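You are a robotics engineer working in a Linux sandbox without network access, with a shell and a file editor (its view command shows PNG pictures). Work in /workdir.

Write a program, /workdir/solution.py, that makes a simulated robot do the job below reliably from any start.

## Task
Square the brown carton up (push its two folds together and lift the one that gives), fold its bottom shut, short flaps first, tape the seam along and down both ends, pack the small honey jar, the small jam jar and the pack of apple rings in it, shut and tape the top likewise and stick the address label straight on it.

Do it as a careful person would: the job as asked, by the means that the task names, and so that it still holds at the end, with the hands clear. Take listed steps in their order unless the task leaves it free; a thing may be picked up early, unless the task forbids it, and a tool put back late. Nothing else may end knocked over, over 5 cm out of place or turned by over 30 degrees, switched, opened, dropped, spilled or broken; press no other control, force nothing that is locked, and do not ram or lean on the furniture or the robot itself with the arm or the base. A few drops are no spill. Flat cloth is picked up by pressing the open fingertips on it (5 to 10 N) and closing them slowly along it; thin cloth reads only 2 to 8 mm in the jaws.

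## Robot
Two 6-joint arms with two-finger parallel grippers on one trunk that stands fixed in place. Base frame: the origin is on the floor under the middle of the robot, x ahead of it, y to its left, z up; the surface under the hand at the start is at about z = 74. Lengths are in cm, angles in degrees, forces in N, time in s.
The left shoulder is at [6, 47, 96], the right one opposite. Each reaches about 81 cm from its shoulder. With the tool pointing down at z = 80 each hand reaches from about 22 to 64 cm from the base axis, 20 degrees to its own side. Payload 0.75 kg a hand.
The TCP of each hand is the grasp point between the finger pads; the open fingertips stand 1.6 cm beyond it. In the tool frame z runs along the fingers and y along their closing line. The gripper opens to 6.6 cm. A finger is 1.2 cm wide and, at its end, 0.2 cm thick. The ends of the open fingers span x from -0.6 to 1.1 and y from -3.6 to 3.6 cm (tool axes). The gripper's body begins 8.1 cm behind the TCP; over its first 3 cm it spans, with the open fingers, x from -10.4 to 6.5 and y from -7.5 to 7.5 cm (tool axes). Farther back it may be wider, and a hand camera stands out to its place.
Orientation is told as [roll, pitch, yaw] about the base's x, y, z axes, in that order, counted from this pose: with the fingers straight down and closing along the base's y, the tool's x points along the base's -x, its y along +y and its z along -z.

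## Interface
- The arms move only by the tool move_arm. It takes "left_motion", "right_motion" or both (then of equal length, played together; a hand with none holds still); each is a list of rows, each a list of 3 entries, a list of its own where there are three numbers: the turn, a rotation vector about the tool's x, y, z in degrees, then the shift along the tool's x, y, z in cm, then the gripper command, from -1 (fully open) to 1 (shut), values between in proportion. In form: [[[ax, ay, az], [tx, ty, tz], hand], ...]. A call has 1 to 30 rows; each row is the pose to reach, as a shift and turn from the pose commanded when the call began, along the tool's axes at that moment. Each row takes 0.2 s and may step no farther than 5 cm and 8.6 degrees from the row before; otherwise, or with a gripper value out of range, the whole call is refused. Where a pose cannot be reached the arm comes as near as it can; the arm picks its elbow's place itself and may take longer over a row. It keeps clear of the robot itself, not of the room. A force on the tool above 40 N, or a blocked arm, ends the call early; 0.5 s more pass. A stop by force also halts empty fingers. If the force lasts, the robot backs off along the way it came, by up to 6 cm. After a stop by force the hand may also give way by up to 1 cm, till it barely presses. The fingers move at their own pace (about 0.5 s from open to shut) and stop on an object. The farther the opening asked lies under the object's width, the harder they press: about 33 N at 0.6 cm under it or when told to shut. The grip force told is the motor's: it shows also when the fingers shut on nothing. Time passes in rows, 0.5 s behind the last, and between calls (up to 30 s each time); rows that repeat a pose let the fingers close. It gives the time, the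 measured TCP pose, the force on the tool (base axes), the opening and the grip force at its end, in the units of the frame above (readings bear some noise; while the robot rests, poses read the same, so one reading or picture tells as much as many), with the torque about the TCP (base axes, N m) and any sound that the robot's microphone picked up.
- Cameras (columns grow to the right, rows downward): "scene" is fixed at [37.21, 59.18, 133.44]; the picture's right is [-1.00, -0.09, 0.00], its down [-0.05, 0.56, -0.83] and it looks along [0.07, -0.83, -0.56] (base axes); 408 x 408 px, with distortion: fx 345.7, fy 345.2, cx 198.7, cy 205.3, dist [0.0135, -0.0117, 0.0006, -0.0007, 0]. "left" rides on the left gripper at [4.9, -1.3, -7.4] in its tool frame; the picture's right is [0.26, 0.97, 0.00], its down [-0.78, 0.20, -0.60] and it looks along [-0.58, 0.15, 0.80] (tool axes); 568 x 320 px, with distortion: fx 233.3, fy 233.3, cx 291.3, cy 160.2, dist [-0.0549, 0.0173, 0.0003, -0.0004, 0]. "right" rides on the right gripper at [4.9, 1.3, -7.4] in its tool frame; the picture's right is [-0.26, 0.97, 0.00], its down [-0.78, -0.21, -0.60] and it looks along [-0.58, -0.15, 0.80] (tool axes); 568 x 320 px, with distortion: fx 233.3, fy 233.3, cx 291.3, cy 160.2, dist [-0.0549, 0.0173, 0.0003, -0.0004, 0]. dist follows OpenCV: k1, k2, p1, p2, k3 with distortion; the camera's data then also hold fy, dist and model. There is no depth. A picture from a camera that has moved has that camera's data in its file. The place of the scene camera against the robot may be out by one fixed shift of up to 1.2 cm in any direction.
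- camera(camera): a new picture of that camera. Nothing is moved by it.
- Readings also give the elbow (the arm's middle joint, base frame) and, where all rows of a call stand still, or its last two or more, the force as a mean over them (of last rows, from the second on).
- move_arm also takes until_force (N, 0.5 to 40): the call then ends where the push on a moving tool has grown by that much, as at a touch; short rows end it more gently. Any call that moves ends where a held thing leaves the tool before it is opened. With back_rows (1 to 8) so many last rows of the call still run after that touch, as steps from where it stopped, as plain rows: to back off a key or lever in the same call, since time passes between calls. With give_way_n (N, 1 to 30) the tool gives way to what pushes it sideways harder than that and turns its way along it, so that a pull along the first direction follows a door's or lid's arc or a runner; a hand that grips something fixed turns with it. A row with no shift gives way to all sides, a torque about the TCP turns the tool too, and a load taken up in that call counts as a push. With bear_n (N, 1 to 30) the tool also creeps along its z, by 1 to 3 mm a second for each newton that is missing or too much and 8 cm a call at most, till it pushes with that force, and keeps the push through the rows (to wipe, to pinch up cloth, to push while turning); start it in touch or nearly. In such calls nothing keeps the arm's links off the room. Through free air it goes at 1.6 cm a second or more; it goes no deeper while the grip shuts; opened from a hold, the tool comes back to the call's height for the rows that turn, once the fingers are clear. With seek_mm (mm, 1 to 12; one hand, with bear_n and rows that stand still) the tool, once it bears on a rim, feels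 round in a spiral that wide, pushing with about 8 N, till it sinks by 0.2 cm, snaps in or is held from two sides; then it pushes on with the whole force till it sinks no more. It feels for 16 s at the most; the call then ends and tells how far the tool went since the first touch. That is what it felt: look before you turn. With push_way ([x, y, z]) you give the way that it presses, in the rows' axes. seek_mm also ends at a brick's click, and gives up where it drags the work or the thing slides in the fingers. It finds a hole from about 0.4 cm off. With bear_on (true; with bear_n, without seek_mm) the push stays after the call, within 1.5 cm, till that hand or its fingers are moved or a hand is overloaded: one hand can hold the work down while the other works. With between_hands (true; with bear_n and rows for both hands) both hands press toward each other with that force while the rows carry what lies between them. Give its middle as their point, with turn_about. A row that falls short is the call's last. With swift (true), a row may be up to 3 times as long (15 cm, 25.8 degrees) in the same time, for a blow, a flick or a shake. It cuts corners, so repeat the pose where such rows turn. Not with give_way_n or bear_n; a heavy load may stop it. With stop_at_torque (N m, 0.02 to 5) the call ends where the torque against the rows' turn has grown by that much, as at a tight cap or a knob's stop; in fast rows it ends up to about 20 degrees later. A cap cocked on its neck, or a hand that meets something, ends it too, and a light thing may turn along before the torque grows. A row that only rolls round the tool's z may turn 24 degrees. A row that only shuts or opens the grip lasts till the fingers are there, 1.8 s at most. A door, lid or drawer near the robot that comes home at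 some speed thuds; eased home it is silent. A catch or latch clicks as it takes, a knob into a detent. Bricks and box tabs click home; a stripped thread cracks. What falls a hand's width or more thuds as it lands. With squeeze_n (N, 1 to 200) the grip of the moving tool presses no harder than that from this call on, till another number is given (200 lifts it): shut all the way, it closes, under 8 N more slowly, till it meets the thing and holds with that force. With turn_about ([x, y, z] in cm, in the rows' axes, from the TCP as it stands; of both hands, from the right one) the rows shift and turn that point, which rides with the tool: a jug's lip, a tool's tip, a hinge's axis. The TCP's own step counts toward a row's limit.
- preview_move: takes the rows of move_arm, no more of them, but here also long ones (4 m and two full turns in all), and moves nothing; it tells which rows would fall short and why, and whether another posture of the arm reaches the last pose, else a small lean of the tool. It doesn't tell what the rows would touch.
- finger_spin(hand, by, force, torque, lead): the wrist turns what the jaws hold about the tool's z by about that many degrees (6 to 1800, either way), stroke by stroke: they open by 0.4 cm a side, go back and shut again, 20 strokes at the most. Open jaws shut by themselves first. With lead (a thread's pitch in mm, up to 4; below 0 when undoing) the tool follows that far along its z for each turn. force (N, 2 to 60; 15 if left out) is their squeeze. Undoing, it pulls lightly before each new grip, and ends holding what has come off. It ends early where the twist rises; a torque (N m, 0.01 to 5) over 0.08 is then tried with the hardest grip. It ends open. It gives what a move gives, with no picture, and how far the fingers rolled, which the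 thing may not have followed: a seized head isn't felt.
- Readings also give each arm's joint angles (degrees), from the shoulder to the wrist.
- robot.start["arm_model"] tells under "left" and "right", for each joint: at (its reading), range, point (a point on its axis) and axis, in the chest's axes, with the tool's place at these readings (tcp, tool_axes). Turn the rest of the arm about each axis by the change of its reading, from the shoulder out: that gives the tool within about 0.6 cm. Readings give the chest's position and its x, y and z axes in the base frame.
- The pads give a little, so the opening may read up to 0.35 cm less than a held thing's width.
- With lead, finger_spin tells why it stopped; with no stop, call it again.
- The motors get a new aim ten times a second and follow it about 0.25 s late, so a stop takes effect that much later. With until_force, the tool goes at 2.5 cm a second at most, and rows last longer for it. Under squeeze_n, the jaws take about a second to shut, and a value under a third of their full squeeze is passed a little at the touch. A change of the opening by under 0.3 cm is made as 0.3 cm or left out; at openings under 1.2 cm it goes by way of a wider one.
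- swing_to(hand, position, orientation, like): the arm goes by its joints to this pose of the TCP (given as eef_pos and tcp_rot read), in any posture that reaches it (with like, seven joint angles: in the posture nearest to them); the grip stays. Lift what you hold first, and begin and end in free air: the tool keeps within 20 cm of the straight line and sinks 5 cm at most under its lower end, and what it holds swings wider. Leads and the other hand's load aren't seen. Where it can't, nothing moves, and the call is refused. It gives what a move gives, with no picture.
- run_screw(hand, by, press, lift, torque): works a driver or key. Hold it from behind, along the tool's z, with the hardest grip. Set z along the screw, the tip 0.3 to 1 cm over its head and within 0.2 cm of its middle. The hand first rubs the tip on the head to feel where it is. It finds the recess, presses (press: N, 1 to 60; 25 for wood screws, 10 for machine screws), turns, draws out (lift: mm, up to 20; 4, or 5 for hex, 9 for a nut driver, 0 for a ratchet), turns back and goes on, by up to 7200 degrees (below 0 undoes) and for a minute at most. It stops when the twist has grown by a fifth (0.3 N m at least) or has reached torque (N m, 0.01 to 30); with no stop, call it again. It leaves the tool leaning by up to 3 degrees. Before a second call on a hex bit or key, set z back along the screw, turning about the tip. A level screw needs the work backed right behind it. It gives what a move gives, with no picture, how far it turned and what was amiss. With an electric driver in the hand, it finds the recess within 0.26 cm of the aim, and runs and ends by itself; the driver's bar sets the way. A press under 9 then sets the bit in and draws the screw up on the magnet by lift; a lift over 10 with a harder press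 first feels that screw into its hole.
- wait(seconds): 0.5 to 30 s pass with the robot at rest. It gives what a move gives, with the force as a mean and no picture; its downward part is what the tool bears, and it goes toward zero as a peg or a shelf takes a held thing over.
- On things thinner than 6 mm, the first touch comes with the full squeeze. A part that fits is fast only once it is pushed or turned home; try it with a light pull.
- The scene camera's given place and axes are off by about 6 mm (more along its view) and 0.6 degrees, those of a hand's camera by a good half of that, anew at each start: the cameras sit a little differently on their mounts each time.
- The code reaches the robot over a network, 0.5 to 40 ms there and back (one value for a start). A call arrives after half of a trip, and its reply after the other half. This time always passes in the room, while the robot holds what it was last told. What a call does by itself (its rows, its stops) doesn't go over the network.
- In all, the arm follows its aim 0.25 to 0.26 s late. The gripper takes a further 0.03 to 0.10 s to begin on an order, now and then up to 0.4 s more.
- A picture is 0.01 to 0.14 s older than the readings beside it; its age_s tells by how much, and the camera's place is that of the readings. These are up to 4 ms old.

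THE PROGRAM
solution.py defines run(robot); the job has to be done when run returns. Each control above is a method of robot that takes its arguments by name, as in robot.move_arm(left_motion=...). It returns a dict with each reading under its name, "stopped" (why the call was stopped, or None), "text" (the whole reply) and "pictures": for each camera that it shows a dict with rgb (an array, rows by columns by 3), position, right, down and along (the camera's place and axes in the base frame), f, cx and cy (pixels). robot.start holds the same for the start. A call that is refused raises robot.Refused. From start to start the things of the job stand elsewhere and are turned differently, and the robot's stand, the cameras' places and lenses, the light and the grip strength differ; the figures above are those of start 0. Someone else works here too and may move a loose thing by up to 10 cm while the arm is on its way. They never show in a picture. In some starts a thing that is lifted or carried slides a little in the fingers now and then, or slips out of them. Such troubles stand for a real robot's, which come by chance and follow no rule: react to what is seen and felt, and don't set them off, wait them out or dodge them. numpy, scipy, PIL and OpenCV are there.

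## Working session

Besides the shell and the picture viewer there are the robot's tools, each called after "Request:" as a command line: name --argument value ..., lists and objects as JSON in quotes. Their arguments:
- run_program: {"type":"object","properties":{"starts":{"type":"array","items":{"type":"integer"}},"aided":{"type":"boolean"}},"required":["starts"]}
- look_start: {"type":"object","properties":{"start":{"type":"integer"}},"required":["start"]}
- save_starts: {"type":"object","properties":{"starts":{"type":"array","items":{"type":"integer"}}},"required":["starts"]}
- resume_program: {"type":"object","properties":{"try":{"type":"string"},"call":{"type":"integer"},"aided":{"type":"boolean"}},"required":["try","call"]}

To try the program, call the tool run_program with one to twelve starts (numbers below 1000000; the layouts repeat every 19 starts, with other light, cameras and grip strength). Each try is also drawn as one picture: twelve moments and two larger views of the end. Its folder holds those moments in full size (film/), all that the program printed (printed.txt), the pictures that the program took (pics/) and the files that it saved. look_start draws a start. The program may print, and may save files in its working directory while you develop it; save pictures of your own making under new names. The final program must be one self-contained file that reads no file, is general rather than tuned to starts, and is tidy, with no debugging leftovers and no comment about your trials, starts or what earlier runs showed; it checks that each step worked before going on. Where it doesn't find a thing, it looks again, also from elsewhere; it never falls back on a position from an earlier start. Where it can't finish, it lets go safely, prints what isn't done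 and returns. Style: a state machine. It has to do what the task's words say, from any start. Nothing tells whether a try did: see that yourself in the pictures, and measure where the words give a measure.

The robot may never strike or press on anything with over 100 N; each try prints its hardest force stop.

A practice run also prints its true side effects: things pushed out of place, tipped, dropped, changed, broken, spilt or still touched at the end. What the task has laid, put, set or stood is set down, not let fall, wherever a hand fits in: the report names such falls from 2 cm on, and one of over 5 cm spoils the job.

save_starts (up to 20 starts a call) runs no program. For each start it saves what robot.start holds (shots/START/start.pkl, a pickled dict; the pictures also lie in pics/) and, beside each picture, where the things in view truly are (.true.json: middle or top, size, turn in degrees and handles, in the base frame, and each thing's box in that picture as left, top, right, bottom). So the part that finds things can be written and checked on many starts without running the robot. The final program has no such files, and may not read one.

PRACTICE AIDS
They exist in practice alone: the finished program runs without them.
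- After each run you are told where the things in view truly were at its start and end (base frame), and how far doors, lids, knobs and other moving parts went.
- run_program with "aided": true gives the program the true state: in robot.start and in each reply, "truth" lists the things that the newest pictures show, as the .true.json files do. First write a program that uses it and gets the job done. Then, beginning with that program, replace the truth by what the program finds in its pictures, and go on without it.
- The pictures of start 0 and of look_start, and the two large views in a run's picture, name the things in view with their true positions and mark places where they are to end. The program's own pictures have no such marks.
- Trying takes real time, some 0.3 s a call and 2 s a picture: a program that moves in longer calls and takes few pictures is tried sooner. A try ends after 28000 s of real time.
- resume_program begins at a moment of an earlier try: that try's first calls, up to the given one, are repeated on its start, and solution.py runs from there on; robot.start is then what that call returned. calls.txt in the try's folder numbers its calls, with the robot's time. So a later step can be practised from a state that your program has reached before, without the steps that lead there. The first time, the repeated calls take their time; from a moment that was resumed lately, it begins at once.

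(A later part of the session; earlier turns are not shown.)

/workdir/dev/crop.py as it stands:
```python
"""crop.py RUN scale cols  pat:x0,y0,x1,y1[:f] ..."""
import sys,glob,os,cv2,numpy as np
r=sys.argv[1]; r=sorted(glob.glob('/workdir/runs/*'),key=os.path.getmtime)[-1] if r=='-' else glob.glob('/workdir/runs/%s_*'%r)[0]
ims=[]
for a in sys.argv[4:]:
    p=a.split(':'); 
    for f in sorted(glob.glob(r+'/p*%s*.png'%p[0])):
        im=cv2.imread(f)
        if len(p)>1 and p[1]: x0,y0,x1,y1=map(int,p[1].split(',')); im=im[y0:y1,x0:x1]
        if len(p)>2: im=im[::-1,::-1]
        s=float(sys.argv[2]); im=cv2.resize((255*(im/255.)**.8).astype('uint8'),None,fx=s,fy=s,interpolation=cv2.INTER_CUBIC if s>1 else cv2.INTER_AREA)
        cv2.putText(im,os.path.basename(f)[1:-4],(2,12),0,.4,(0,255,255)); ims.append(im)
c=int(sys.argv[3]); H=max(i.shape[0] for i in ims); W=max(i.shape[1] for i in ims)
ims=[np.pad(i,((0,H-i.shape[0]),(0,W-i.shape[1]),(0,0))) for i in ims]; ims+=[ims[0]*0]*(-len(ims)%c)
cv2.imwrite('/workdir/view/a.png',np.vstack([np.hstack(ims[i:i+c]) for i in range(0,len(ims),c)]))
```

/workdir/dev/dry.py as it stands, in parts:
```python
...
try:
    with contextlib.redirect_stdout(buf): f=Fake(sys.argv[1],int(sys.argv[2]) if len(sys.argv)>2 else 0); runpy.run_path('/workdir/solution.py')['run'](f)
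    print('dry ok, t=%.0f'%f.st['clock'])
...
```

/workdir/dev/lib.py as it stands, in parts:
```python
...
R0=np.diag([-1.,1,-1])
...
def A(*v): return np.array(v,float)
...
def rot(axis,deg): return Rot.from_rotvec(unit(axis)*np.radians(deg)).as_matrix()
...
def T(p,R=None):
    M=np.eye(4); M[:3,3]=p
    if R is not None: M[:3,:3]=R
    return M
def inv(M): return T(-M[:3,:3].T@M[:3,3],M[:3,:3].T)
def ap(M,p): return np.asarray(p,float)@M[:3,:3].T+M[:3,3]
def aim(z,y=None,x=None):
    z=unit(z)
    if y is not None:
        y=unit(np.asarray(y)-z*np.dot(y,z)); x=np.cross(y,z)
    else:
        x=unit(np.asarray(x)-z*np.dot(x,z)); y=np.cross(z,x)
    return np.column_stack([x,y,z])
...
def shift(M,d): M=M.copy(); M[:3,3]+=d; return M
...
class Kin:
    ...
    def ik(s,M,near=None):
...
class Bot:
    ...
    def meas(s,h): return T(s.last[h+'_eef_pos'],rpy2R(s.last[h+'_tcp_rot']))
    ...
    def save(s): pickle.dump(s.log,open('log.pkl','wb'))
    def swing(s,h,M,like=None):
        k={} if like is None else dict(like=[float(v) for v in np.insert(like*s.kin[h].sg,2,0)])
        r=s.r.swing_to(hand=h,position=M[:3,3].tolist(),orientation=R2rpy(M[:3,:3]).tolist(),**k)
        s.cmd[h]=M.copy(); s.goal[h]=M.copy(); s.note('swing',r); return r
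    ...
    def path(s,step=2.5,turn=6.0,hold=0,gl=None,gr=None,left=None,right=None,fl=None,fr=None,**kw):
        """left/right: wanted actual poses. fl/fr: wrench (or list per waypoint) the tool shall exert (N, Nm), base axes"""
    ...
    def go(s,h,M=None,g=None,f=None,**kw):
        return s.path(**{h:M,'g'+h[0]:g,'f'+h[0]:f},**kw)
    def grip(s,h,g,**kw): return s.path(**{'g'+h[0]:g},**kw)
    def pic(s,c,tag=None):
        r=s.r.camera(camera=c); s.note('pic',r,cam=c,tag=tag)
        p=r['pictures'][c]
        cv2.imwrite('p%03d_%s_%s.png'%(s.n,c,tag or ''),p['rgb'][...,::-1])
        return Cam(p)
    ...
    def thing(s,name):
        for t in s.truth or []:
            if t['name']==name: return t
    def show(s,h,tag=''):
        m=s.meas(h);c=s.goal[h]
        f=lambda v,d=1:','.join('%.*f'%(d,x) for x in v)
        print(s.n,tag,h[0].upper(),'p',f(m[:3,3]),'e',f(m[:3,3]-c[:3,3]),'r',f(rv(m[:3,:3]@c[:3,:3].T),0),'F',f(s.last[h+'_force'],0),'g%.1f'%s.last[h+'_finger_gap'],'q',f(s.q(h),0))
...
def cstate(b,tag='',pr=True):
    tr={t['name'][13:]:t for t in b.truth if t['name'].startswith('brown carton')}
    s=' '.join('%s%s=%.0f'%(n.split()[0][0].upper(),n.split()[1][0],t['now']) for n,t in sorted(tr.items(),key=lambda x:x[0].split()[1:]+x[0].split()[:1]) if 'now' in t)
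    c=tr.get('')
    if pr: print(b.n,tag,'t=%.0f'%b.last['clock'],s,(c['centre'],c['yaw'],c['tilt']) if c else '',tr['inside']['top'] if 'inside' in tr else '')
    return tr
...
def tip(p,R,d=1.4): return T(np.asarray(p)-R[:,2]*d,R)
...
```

View /workdir/view/a.png

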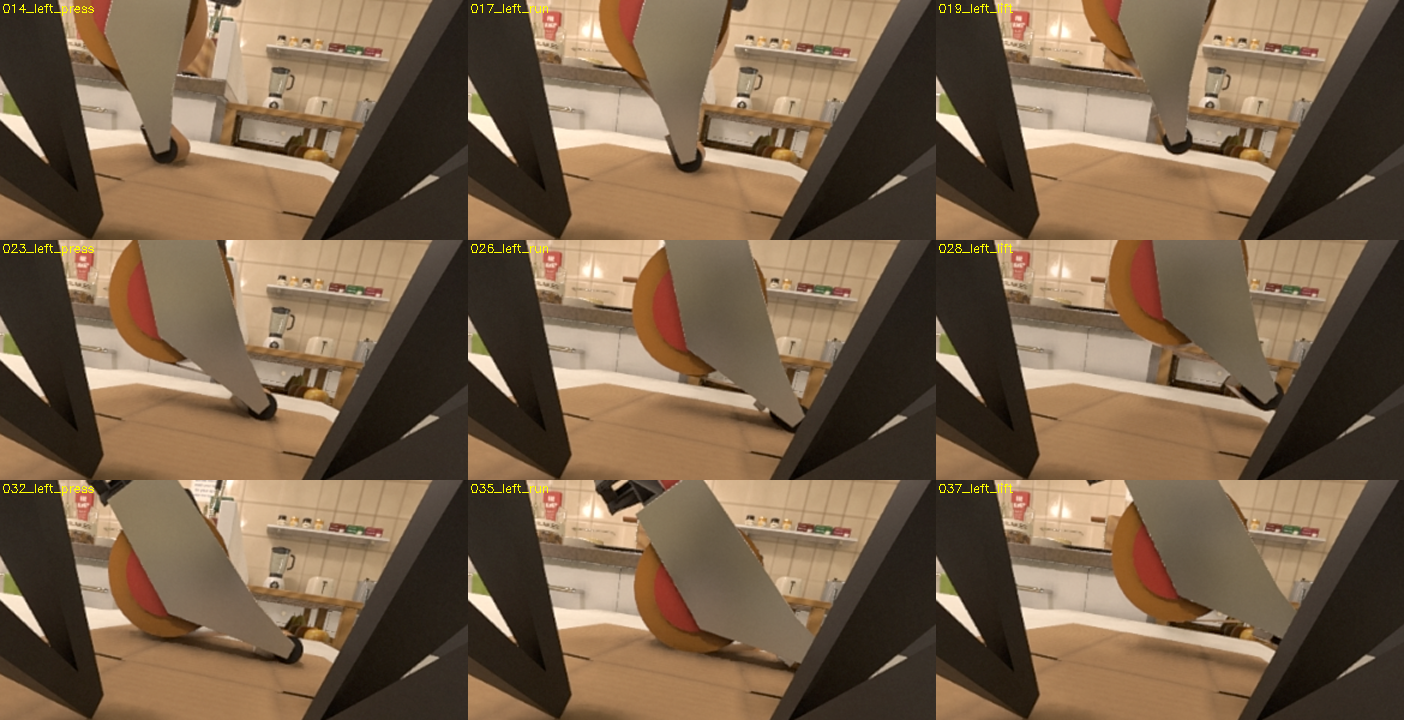

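```bash
cd /workdir
cat >> dev/lib.py <<'E'
def kabsch(a,b):
    a,b=np.array(a),np.array(b); ma,mb=a.mean(0),b.mean(0); u,s,vt=np.linalg.svd((b-mb).T@(a-ma)); R=u@np.diag([1,1,np.linalg.det(u@vt)])@vt
    return T(mb-R@ma,R)
def walls(th):
    """wall frames in the box frame (centre of the tube): x along the wall, y = v, z inward"""
    c,s=np.cos(np.radians(th)),np.sin(np.radians(th)); out={}
    for n,mid,d in(('front',A(-7*c,0,-7*s),X),('right',A(10,0,0),A(c,0,s)),('back',A(7*c,0,7*s),-X),('left',A(-10,0,0),-A(c,0,s))):
        z=np.cross(d,Y); out[n]=T(mid-.175*z,np.column_stack([d,Y,z]))
    return out
def box_truth(b):
    tr=cstate(b,pr=False); th=[tr[k]['now'] for k in('left wall','right wall') if k in tr]+[180-tr[k]['now'] for k in('back wall',) if k in tr]
    th=th[0] if th else 90; W=walls(th); a=[];p=[]
    for n,t in tr.items():
        w=n.split()
        if n=='': a.append(W['front'][:3,3]); p.append(t['centre'])
        elif n.endswith('wall'): a.append(W[w[0]][:3,3]); p.append(t['centre'])
        elif n.endswith('flap'):
            sg=1 if w[1]=='top' else -1; h=4.8 if w[0] in('front','back') else 4.42; f=np.radians(t['now'])
            a+=[ap(W[w[0]],[0,sg*(h+3.58*np.cos(f)),3.58*np.sin(f)]),ap(W[w[0]],[0,sg*h,0])]; p+=[t['centre'],t['pivot']]
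    if len(a)<4: return None,th
    return kabsch(a,p),th
def bshow(b,tag=''):
    B,th=box_truth(b); tr=cstate(b,pr=False)
    s=' '.join('%s%s=%.0f'%(n[0].upper(),n.split()[1][0],t['now']) for n,t in sorted(tr.items(),key=lambda x:x[0].split()[1:]+x[0].split()[:1]) if n.endswith('flap'))
    print(b.n,tag,'th%.0f'%th,s,*(() if B is None else (np.round(B[:3,3],1),'u',B[:3,0],'v',B[:3,1])))
    return B
E
cat > solution.py <<'E'
import sys; sys.path.insert(0,'/workdir/dev')
from lib import *
def run(robot):
    b=Bot(robot,('019',37))
    try: main(b)
    finally: b.save()
def main(b):
    b.pic('scene'); B=bshow(b); u,v,w=B[:3,:3].T
    R=aim(v,x=u); M=tip(ap(B,[0,-6.5,7.175]),R,1.6)
    P=M@T([0,0,-9])
    b.go('right',T([30,-30,106],R0),g=-.6); b.swing('right',shift(P,Z*6),like=b.kin['right'].ik(P)); b.show('right')
    b.go('right',[P,M],step=1.5); b.pic('right'); b.grip('right',1,hold=4); b.show('right'); bshow(b,'grip')
    H=inv(B)@M
    c=B[:3,3]; way=[]
    for a in np.linspace(0,90,7)[1:]:
        r=np.radians(a); Rb=rot(u,-a)@B[:3,:3]
        way.append(T([c[0]-8*a/90,c[1],74+7.4*np.cos(r)+12*np.sin(r)+2],Rb)@H)
    b.go('right',way[:3],step=1.5,turn=4); bshow(b,'45'); b.go('right',way[3:],step=1.5,turn=4); bshow(b,'90'); b.pic('scene')
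    E=np.column_stack([-X,-Z,-Y])
    b.go('right',T([39,-16,88],E)@H,step=1.5,turn=4); bshow(b,'yaw'); b.show('right')
    b.go('right',T([39,-16,85.9],E)@H,step=.5); bshow(b,'down')
    b.grip('right',-.5,hold=2); b.go('right',shift(b.goal['right'],Z*8)); bshow(b,'free'); b.pic('scene'); b.pic('right')
E
V=1 python3 dev/dry.py 019 37
```

```text
dry ok, t=109
   !! 38 pic 
38  th135 Bb=0 Fb=0 Lb=0 Rb=0 Bt=0 Ft=0 Lt=0 Rt=-0 [ 46.2 -16.5  80.8] u [ 0.01 -0.99 -0.16] v [ 1.    0.01 -0.  ]
   !! 39 move 
   !! 40 swing 
40  R p 29.1,-17.8,93.9 e 0.0,0.0,-0.0 r 0,0,0 F 3,2,-1 g4.0 q 84,23,134,-96,87,75
   !! 41 move 
   !! 42 pic 
   !! 43 move 
43  R p 38.0,-17.8,88.5 e -0.1,-0.1,0.6 r 1,-0,-0 F 3,2,-1 g4.0 q 67,35,127,-112,83,83
43 grip th135 Bb=0 Fb=0 Lb=0 Rb=0 Bt=0 Ft=0 Lt=0 Rt=-0 [ 46.2 -16.5  80.8] u [ 0.01 -0.99 -0.16] v [ 1.    0.01 -0.  ]
   !! 44 move 
44 45 th135 Bb=0 Fb=0 Lb=0 Rb=0 Bt=0 Ft=0 Lt=0 Rt=-0 [ 46.2 -16.5  80.8] u [ 0.01 -0.99 -0.16] v [ 1.    0.01 -0.  ]
   !! 45 move 
45 90 th135 Bb=0 Fb=0 Lb=0 Rb=0 Bt=0 Ft=0 Lt=0 Rt=-0 [ 46.2 -16.5  80.8] u [ 0.01 -0.99 -0.16] v [ 1.    0.01 -0.  ]
   !! 46 pic 
   !! 47 move 
47 yaw th135 Bb=0 Fb=0 Lb=0 Rb=0 Bt=0 Ft=0 Lt=0 Rt=-0 [ 46.2 -16.5  80.8] u [ 0.01 -0.99 -0.16] v [ 1.    0.01 -0.  ]
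47  R p 38.7,-23.3,96.6 e -0.3,-0.2,0.5 r -0,-0,0 F 3,2,-1 g4.0 q 36,11,95,-0,75,36
   !! 48 move 
48 down th135 Bb=0 Fb=0 Lb=0 Rb=0 Bt=0 Ft=0 Lt=0 Rt=-0 [ 46.2 -16.5  80.8] u [ 0.01 -0.99 -0.16] v [ 1.    0.01 -0.  ]
   !! 49 move 
   !! 50 move 
50 free th135 Bb=0 Fb=0 Lb=0 Rb=0 Bt=0 Ft=0 Lt=0 Rt=-0 [ 46.2 -16.5  80.8] u [ 0.01 -0.99 -0.16] v [ 1.    0.01 -0.  ]
   !! 51 pic 
   !! 52 pic 
```

Request:
resume_program --try "019_start18" --call 37 --aided true

```text
start 18: the program ran to its end; ended at 112 s after 15 calls; force stops 1, the hardest at 40 N; side effects: none; picture: runs/026_start18/film.png
truly, at the start (base frame, cm): brown carton middle [45.4, -8.2, 74.2], turned -89.0 degrees; small honey jar middle [47.6, 20.8, 78.2], turned -74.0 degrees; brown carton inside top [41.2, -8.2, 81.3], turned -89.0 degrees; small jam jar middle [40.6, 18.8, 78.2], turned -74.0 degrees; pack of apple rings middle [33.5, 16.8, 78.3], turned -74.0 degrees; address label middle [57.8, 16.5, 81.5], turned -90.0 degrees; brown carton left bottom flap middle [37.3, -5.2, 74.8], turned to 0.0 degrees (shut 90.0, open 0.0); brown carton front bottom flap middle [37.0, -8.3, 74.2], turned to 0.0 degrees (shut 90.0, open 0.0); brown carton back bottom flap middle [37.1, -22.2, 75.1], turned to 0.0 degrees (shut 90.0, open 0.0); brown carton left wall middle [45.3, -5.2, 74.8], turned to 2.0 degrees (shut 90.0, open 0.0); brown carton right bottom flap middle [37.5, -25.3, 74.4], turned to -0.0 degrees (shut 90.0, open 0.0); brown carton back wall middle [45.5, -22.2, 75.1], turned to 178.0 degrees (shut 90.0, open 0.0); farm goods board middle [40.6, 18.8, 74.4], turned -74.0 degrees; brown carton right wall middle [45.5, -25.2, 74.4], turned to 2.0 degrees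 (shut 90.0, open 0.0); brown carton left top flap middle [53.3, -5.1, 74.8], turned to 0.0 degrees (shut 90.0, open 0.0); brown carton front top flap middle [53.8, -8.1, 74.2], turned to 0.0 degrees (shut 90.0, open 0.0)
truly, at the end (base frame, cm): brown carton middle [38.4, -9.0, 85.9], turned -180.0 degrees; small honey jar middle [47.6, 20.8, 78.2], turned -74.0 degrees; brown carton inside top [38.4, -16.2, 90.1], turned -180.0 degrees; small jam jar middle [40.6, 18.8, 78.2], turned -74.0 degrees; pack of apple rings middle [33.5, 16.8, 78.3], turned -74.0 degrees; address label middle [57.8, 16.5, 81.5], turned -90.0 degrees; brown carton back bottom flap middle [37.8, -23.3, 94.3], turned to 1.4 degrees (shut 90.0, open 0.0); brown carton front bottom flap middle [38.4, -9.1, 94.3], turned to 0.4 degrees (shut 90.0, open 0.0); brown carton left bottom flap middle [48.3, -16.2, 93.9], turned to 0.0 degrees (shut 90.0, open 0.0); brown carton right bottom flap middle [27.9, -16.2, 93.9], turned to 0.0 degrees (shut 90.0, open 0.0); brown carton back wall middle [37.8, -23.4, 85.9], turned to 92.5 degrees (shut 90.0, open 0.0); brown carton left wall middle [48.3, -16.2, 85.9], turned to 87.5 degrees (shut 90.0, open 0.0); brown carton right wall middle [27.9, -16.2, 85.9], turned to 87.5 degrees (shut 90.0, open 0.0); brown carton back top flap middle [37.8, -23.4, 77.5], turned to 0.0 degrees (shut 90.0, open 0.0); brown carton front top flap middle [38.4, -9.0, 77.5], turned to 0.1 degrees (shut 90.0, open 0.0); brown carton left top flap middle [48.3, -16.2, 77.9], turned to 0.0 degrees (shut 90.0, open 0.0)
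truly, parts that move: brown carton left bottom flap turns from 90 (shut) to 0 (open) degrees: 0 at the start, 0 to 0 on the way, 0 at the end; brown carton front bottom flap turns from 90 (shut) to 0 (open) degrees: 0 at the start, 0 to 0.4 on the way, 0.4 at the end; brown carton back bottom flap turns from 90 (shut) to 0 (open) degrees: 0 at the start, -1.3 to 1.4 on the way, 1.4 at the end; brown carton left wall turns from 90 (shut) to 0 (open) degrees: 2 at the start, 2 to 135 on the way, 87.5 at the end; brown carton right bottom flap turns from 90 (shut) to 0 (open) degrees: -0 at the start, -0 to -0 on the way, 0 at the end; brown carton back wall turns from 90 (shut) to 0 (open) degrees: 178 at the start, 45 to 178 on the way, 92.5 at the end; brown carton right wall turns from 90 (shut) to 0 (open) degrees: 2 at the start, 2 to 135 on the way, 87.5 at the end; brown carton left top flap turns from 90 (shut) to 0 (open) degrees: 0 at the start, 0 to 0 on the way, 0 at the end
38  th89 Bb=0 Fb=0 Lb=0 Rb=0 Bt=0 Rt=-0 [ 46.2 -18.1  81.3] u [ 0.02 -1.   -0.  ] v [ 1.    0.02 -0.  ]
40  R p 29.2,-18.5,94.4 e 0.1,-0.1,-0.1 r 0,0,-1 F 2,1,3 g5.3 q 84,21,135,-96,87,66
43  R p 38.2,-18.2,88.5 e 0.1,0.0,0.0 r -0,-0,0 F 1,4,-0 g0.2 q 67,35,128,-113,83,74
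43 grip th89 Bb=1 Fb=0 Lb=0 Rb=0 Bt=0 Lt=0 Rt=-0 [ 46.1 -18.2  81.8] u [ 0.02 -1.    0.  ] v [ 1.    0.02 -0.  ]
44 45 th88 Bb=1 Fb=0 Lb=0 Rb=0 Bt=0 Lt=0 Rt=-0 [ 42.3 -19.6  89.7] u [-0.01 -1.    0.05] v [ 0.7  -0.04 -0.71]
45 90 th88 Bb=-1 Fb=0 Lb=0 Rb=0 Bt=0 Lt=0 Rt=-0 [ 38.4 -19.7  87.9] u [ 0.02 -1.    0.06] v [ 0.03 -0.06 -1.  ]
47 yaw th87 Bb=-1 Fb=0 Lb=0 Rb=0 Bt=0 Lt=0 Rt=-0 [ 38.2 -16.9  87.3] u [-1.   -0.01  0.03] v [-0.03 -0.07 -1.  ]
47  R p 39.1,-23.3,95.8 e 0.1,-0.1,-0.3 r -0,-0,0 F 9,6,-1 g0.2 q 36,12,94,-0,74,36
48 down th88 Bb=1 Fb=0 Lb=0 Rb=0 Bt=0 Lt=0 Rt=-0 [ 38.2 -16.2  86.1] u [-1.   -0.    0.02] v [-0.02  0.   -1.  ]
50 free th88 Bb=1 Fb=0 Lb=0 Rb=0 Bt=0 Ft=0 Lt=0 [ 38.1 -16.2  85.9] u [-1. -0. -0.] v [ 0.  0. -1.]
```

```bash
cd /workdir && python3 dev/crop.py - .9 3 ''
```

```text
(no output)
```

View /workdir/view/a.png

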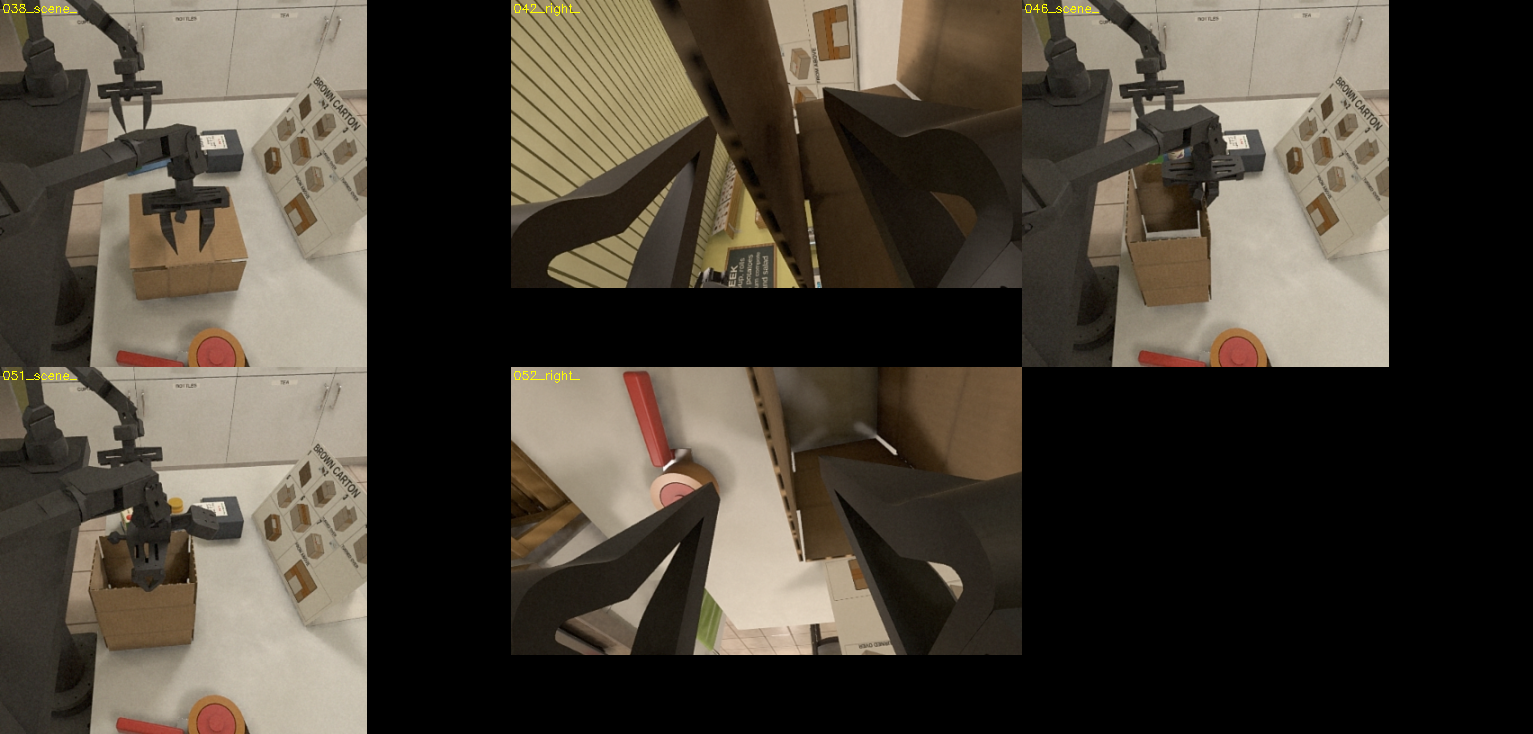

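```bash
cd /workdir && cp solution.py dev/exp_stand.py
cat > solution.py <<'E'
import sys; sys.path.insert(0,'/workdir/dev')
from lib import *
def run(robot):
    b=Bot(robot,('026',52))
    try: main(b)
    finally: b.save()
def sc(a): return np.sin(np.radians(a)),np.cos(np.radians(a))
def fang(b,n):
    t=b.thing('brown carton %s flap'%n); return t and t['now']
def main(b):
    b.pic('scene'); c=A(38.1,-16.2,90.75)
    s,k=sc(32); d=A(0,s,k); RL=aim(-d,x=-X); hinge=c+A(-2,7.175,0)
    top=hinge+Z*7.15
    b.go('right',T([42,-24,108],R0))
    b.go('left',[tip(top+d*6,RL,1.6),tip(top-d*2.7,RL,1.6)],g=-.6,step=1.5); b.grip('left',1,hold=3); bshow(b,'pinch')
    b.go('left',tip(hinge+d*4.5,RL,1.6),step=.5); bshow(b,'spread'); b.show('left')
    for name,inw,plan in(('left bottom',-X,(45,70,90,110,125,140)),('right bottom',X,(140,))):
        h=c-inw*10.175+A(0,1.2,-.38)
        def P(f,r=4.5):
            s,k=sc(f); return tip(h+r*(inw*s+Z*k)+(-inw*k+Z*s)*(.175+.6*abs(k)),R0,1.6)
        b.go('right',[shift(P(-25),Z*6),P(-25)],g=-.3); f0=-25
        for f in plan:
            b.go('right',[P(a) for a in np.linspace(f0,f,int((f-f0)/10)+2)[1:]],step=.6); a=fang(b,name); e=b.meas('right')[:3,3]-b.goal['right'][:3,3]; F=b.last['right_force']
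            if f==140: bshow(b,'max'); b.pic('right')
            f0=max(-25,f-80); b.go('right',[P(a) for a in np.linspace(f,f0,9)[1:]],step=1); print(f,a,'->',fang(b,name),e,F)
        b.go('right',shift(b.goal['right'],Z*7)); bshow(b,'done')
    b.pic('scene'); b.pic('right')
E
python3 dev/dry.py 026 52
```

```text
DRY FAIL [21] RuntimeError('unreachable right [ 50.83 -15.   101.74] None')
```

```bash
cd /workdir && python3 - <<'E'
s=open('/workdir/solution.py').read()
s=s.replace("b.go('right',[shift(P(-25),Z*6),P(-25)],g=-.3); f0=-25","b.go('right',[tip(h+Z*9+inw*2,aim(A(.2,.2,-1),y=Y),1.6),tip(h+Z*9-inw*2.7,aim(A(.2,.2,-1),y=Y),1.6),P(-25)],g=-.3); f0=-25")
s=s.replace("b.go('right',shift(b.goal['right'],Z*7))","b.go('right',tip(h+Z*9+inw*3,aim(A(.2,.2,-1),y=Y),1.6))")
s=s.replace("T([42,-24,108],R0)","T([40,-24,104],R0)")
open('/workdir/solution.py','w').write(s)
E
python3 dev/dry.py 026 52
```

```text
dry ok, t=178
```

Request:
resume_program --try "026_start18" --call 52 --aided true

```text
start 18: the program ran to its end; ended at 181 s after 27 calls; force stops 1, the hardest at 41 N; side effects: parcel right bottom is still touched; parcel front bottom is still touched; picture: runs/027_start18/film.png
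truly, at the start (base frame, cm): brown carton middle [45.4, -8.2, 74.2], turned -89.0 degrees; small honey jar middle [47.6, 20.8, 78.2], turned -74.0 degrees; brown carton inside top [41.2, -8.2, 81.3], turned -89.0 degrees; small jam jar middle [40.6, 18.8, 78.2], turned -74.0 degrees; pack of apple rings middle [33.5, 16.8, 78.3], turned -74.0 degrees; address label middle [57.8, 16.5, 81.5], turned -90.0 degrees; brown carton left bottom flap middle [37.3, -5.2, 74.8], turned to 0.0 degrees (shut 90.0, open 0.0); brown carton front bottom flap middle [37.0, -8.3, 74.2], turned to 0.0 degrees (shut 90.0, open 0.0); brown carton back bottom flap middle [37.1, -22.2, 75.1], turned to 0.0 degrees (shut 90.0, open 0.0); brown carton left wall middle [45.3, -5.2, 74.8], turned to 2.0 degrees (shut 90.0, open 0.0); brown carton right bottom flap middle [37.5, -25.3, 74.4], turned to -0.0 degrees (shut 90.0, open 0.0); brown carton back wall middle [45.5, -22.2, 75.1], turned to 178.0 degrees (shut 90.0, open 0.0); farm goods board middle [40.6, 18.8, 74.4], turned -74.0 degrees; brown carton right wall middle [45.5, -25.2, 74.4], turned to 2.0 degrees (shut 90.0, open 0.0); brown carton left top flap middle [53.3, -5.1, 74.8], turned to 0.0 degrees (shut 90.0, open 0.0); brown carton front top flap middle [53.8, -8.1, 74.2], turned to 0.0 degrees (shut 90.0, open 0.0)
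truly, at the end (base frame, cm): brown carton middle [40.9, -11.0, 86.8], turned -174.0 degrees; small honey jar middle [47.6, 20.8, 78.2], turned -74.0 degrees; brown carton inside top [39.9, -14.9, 94.1], turned -174.0 degrees; small jam jar middle [40.6, 18.8, 78.2], turned -74.0 degrees; pack of apple rings middle [33.5, 16.8, 78.3], turned -74.0 degrees; address label middle [57.8, 16.5, 81.5], turned -90.0 degrees; brown carton front bottom flap middle [39.1, -6.7, 93.8], turned to 1.5 degrees (shut 90.0, open 0.0); brown carton right bottom flap middle [30.9, -13.9, 95.5], turned to -19.2 degrees (shut 90.0, open 0.0); brown carton right wall middle [33.6, -17.4, 89.0], turned to 113.0 degrees (shut 90.0, open 0.0); brown carton back bottom flap middle [44.4, -17.2, 101.8], turned to 1.4 degrees (shut 90.0, open 0.0); brown carton left bottom flap middle [51.8, -11.0, 99.3], turned to -1.4 degrees (shut 90.0, open 0.0); brown carton back wall middle [46.1, -21.6, 94.9], turned to 67.0 degrees (shut 90.0, open 0.0); brown carton right top flap middle [35.2, -21.6, 82.4], turned to -1.4 degrees (shut 90.0, open 0.0); brown carton left wall middle [53.5, -15.2, 92.7], turned to 113.0 degrees (shut 90.0, open 0.0); brown carton front top flap middle [42.7, -15.7, 80.2], turned to 6.7 degrees (shut 90.0, open 0.0); brown carton back top flap middle [47.9, -26.0, 88.0], turned to -1.2 degrees (shut 90.0, open 0.0)
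truly, parts that move: brown carton left bottom flap turns from 90 (shut) to 0 (open) degrees: 0 at the start, -4.6 to 0 on the way, -1.4 at the end; brown carton front bottom flap turns from 90 (shut) to 0 (open) degrees: 0 at the start, -10.8 to 12.3 on the way, 1.5 at the end; brown carton back bottom flap turns from 90 (shut) to 0 (open) degrees: 0 at the start, -8.8 to 9.5 on the way, 1.4 at the end; brown carton left wall turns from 90 (shut) to 0 (open) degrees: 2 at the start, 2 to 135 on the way, 113 at the end; brown carton right bottom flap turns from 90 (shut) to 0 (open) degrees: -0 at the start, -56.8 to -0 on the way, -19.2 at the end; brown carton back wall turns from 90 (shut) to 0 (open) degrees: 178 at the start, 45 to 178 on the way, 67 at the end; brown carton right wall turns from 90 (shut) to 0 (open) degrees: 2 at the start, 2 to 135 on the way, 113 at the end; brown carton left top flap turns from 90 (shut) to 0 (open) degrees: 0 at the start, 0 to 12 on the way, 1.1 at the end
56 pinch th86 Bb=1 Fb=-4 Lb=0 Rb=0 Bt=0 Ft=0 Lt=0 Rt=-0 [ 37.6 -22.2  89.9] u [-1.    0.    0.01] v [-0.01 -0.44 -0.9 ]
57 spread th88 Bb=-9 Fb=-9 Lb=0 Rb=0 Bt=0 Ft=0 Lt=0 Rt=-0 [ 37.3 -18.6  88.7] u [-1.    0.02 -0.  ] v [-0.01 -0.37 -0.93]
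57  L p 35.7,-6.0,96.8 e -0.4,-0.2,0.9 r -1,-1,-1 F 9,-15,2 g0.2 q -55,34,64,-22,56,-46
45 -0.9 -> -0.9 [ 0.59 -0.7  -0.18] [13.4, 3.8, 4.6]
70 -0.9 -> -0.9 [ 1.13 -1.26  0.68] [13.9, 1.5, 8.8]
90 -0.9 -> -0.9 [ 1.47 -1.22  1.84] [8.8, -4.7, 25.8]
110 -0.9 -> -0.9 [ 1.46 -1.15  2.5 ] [6.6, -5.5, 32.6]
125 -0.9 -> -0.9 [ 1.03 -0.82  1.33] [-1.0, -7.1, 14.6]
69 max th135 Bb=10 Fb=-11 Lb=-5 Rb=0 Bt=-2 Ft=18 Lt=5 Rt=-11 [ 44.  -12.6  85.8] u [-1.   -0.06  0.  ] v [ 0.   -0.07 -1.  ]
140 -4.6 -> -1.5 [ 0.34 -0.2   1.69] [-11.7, -10.4, 16.0]
72 done th132 Bb=-1 Fb=0 Lb=-1 Rb=0 Bt=-1 Ft=6 Lt=1 Rt=-2 [ 44.2 -15.9  90.3] u [-1.   -0.07 -0.07] v [ 0.09 -0.52 -0.85]
   !! 74 move stopped in row 30 (right hand): the force on the tool passed its limit at 41 N (the readings are from after the stop); the commanded pose is now the m
74 max th125 Bb=3 Fb=6 Lb=-1 Rb=-24 Bt=-1 Ft=8 Lt=1 Rt=-2 [ 47.  -13.4  91.8] u [-0.88 -0.13 -0.46] v [ 0.47 -0.34 -0.81]
140 -24.3 -> -25.6 [0. 0. 0.] [0.6, -4.0, 3.9]
   !! 77 move stopped in row 3 (right hand): the held thing left the tool; the commanded pose is now the measured one
77 done th113 Bb=1 Fb=2 Lb=-1 Rb=-19 Bt=-1 Ft=7 Lt=1 Rt=-1 [ 43.5 -16.3  90.9] u [-0.98 -0.11 -0.19] v [ 0.21 -0.52 -0.83]
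```

```bash
cd /workdir && python3 dev/crop.py - .8 3 ''
```

```text
(no output)
```

```bash
cd /workdir; ls; ls dev; wc -l dev/*.py
```

```text
dev
pics
runs
shots
solution.py
start0
view
__pycache__
crop.py
dry.py
exp_square.py
exp_stand.py
layouts.py
lib.py
montage.py
show.py
sysid.py
   15 dev/crop.py
   41 dev/dry.py
   40 dev/exp_square.py
   22 dev/exp_stand.py
   28 dev/layouts.py
  237 dev/lib.py
   18 dev/montage.py
   11 dev/show.py
   31 dev/sysid.py
  443 total
```

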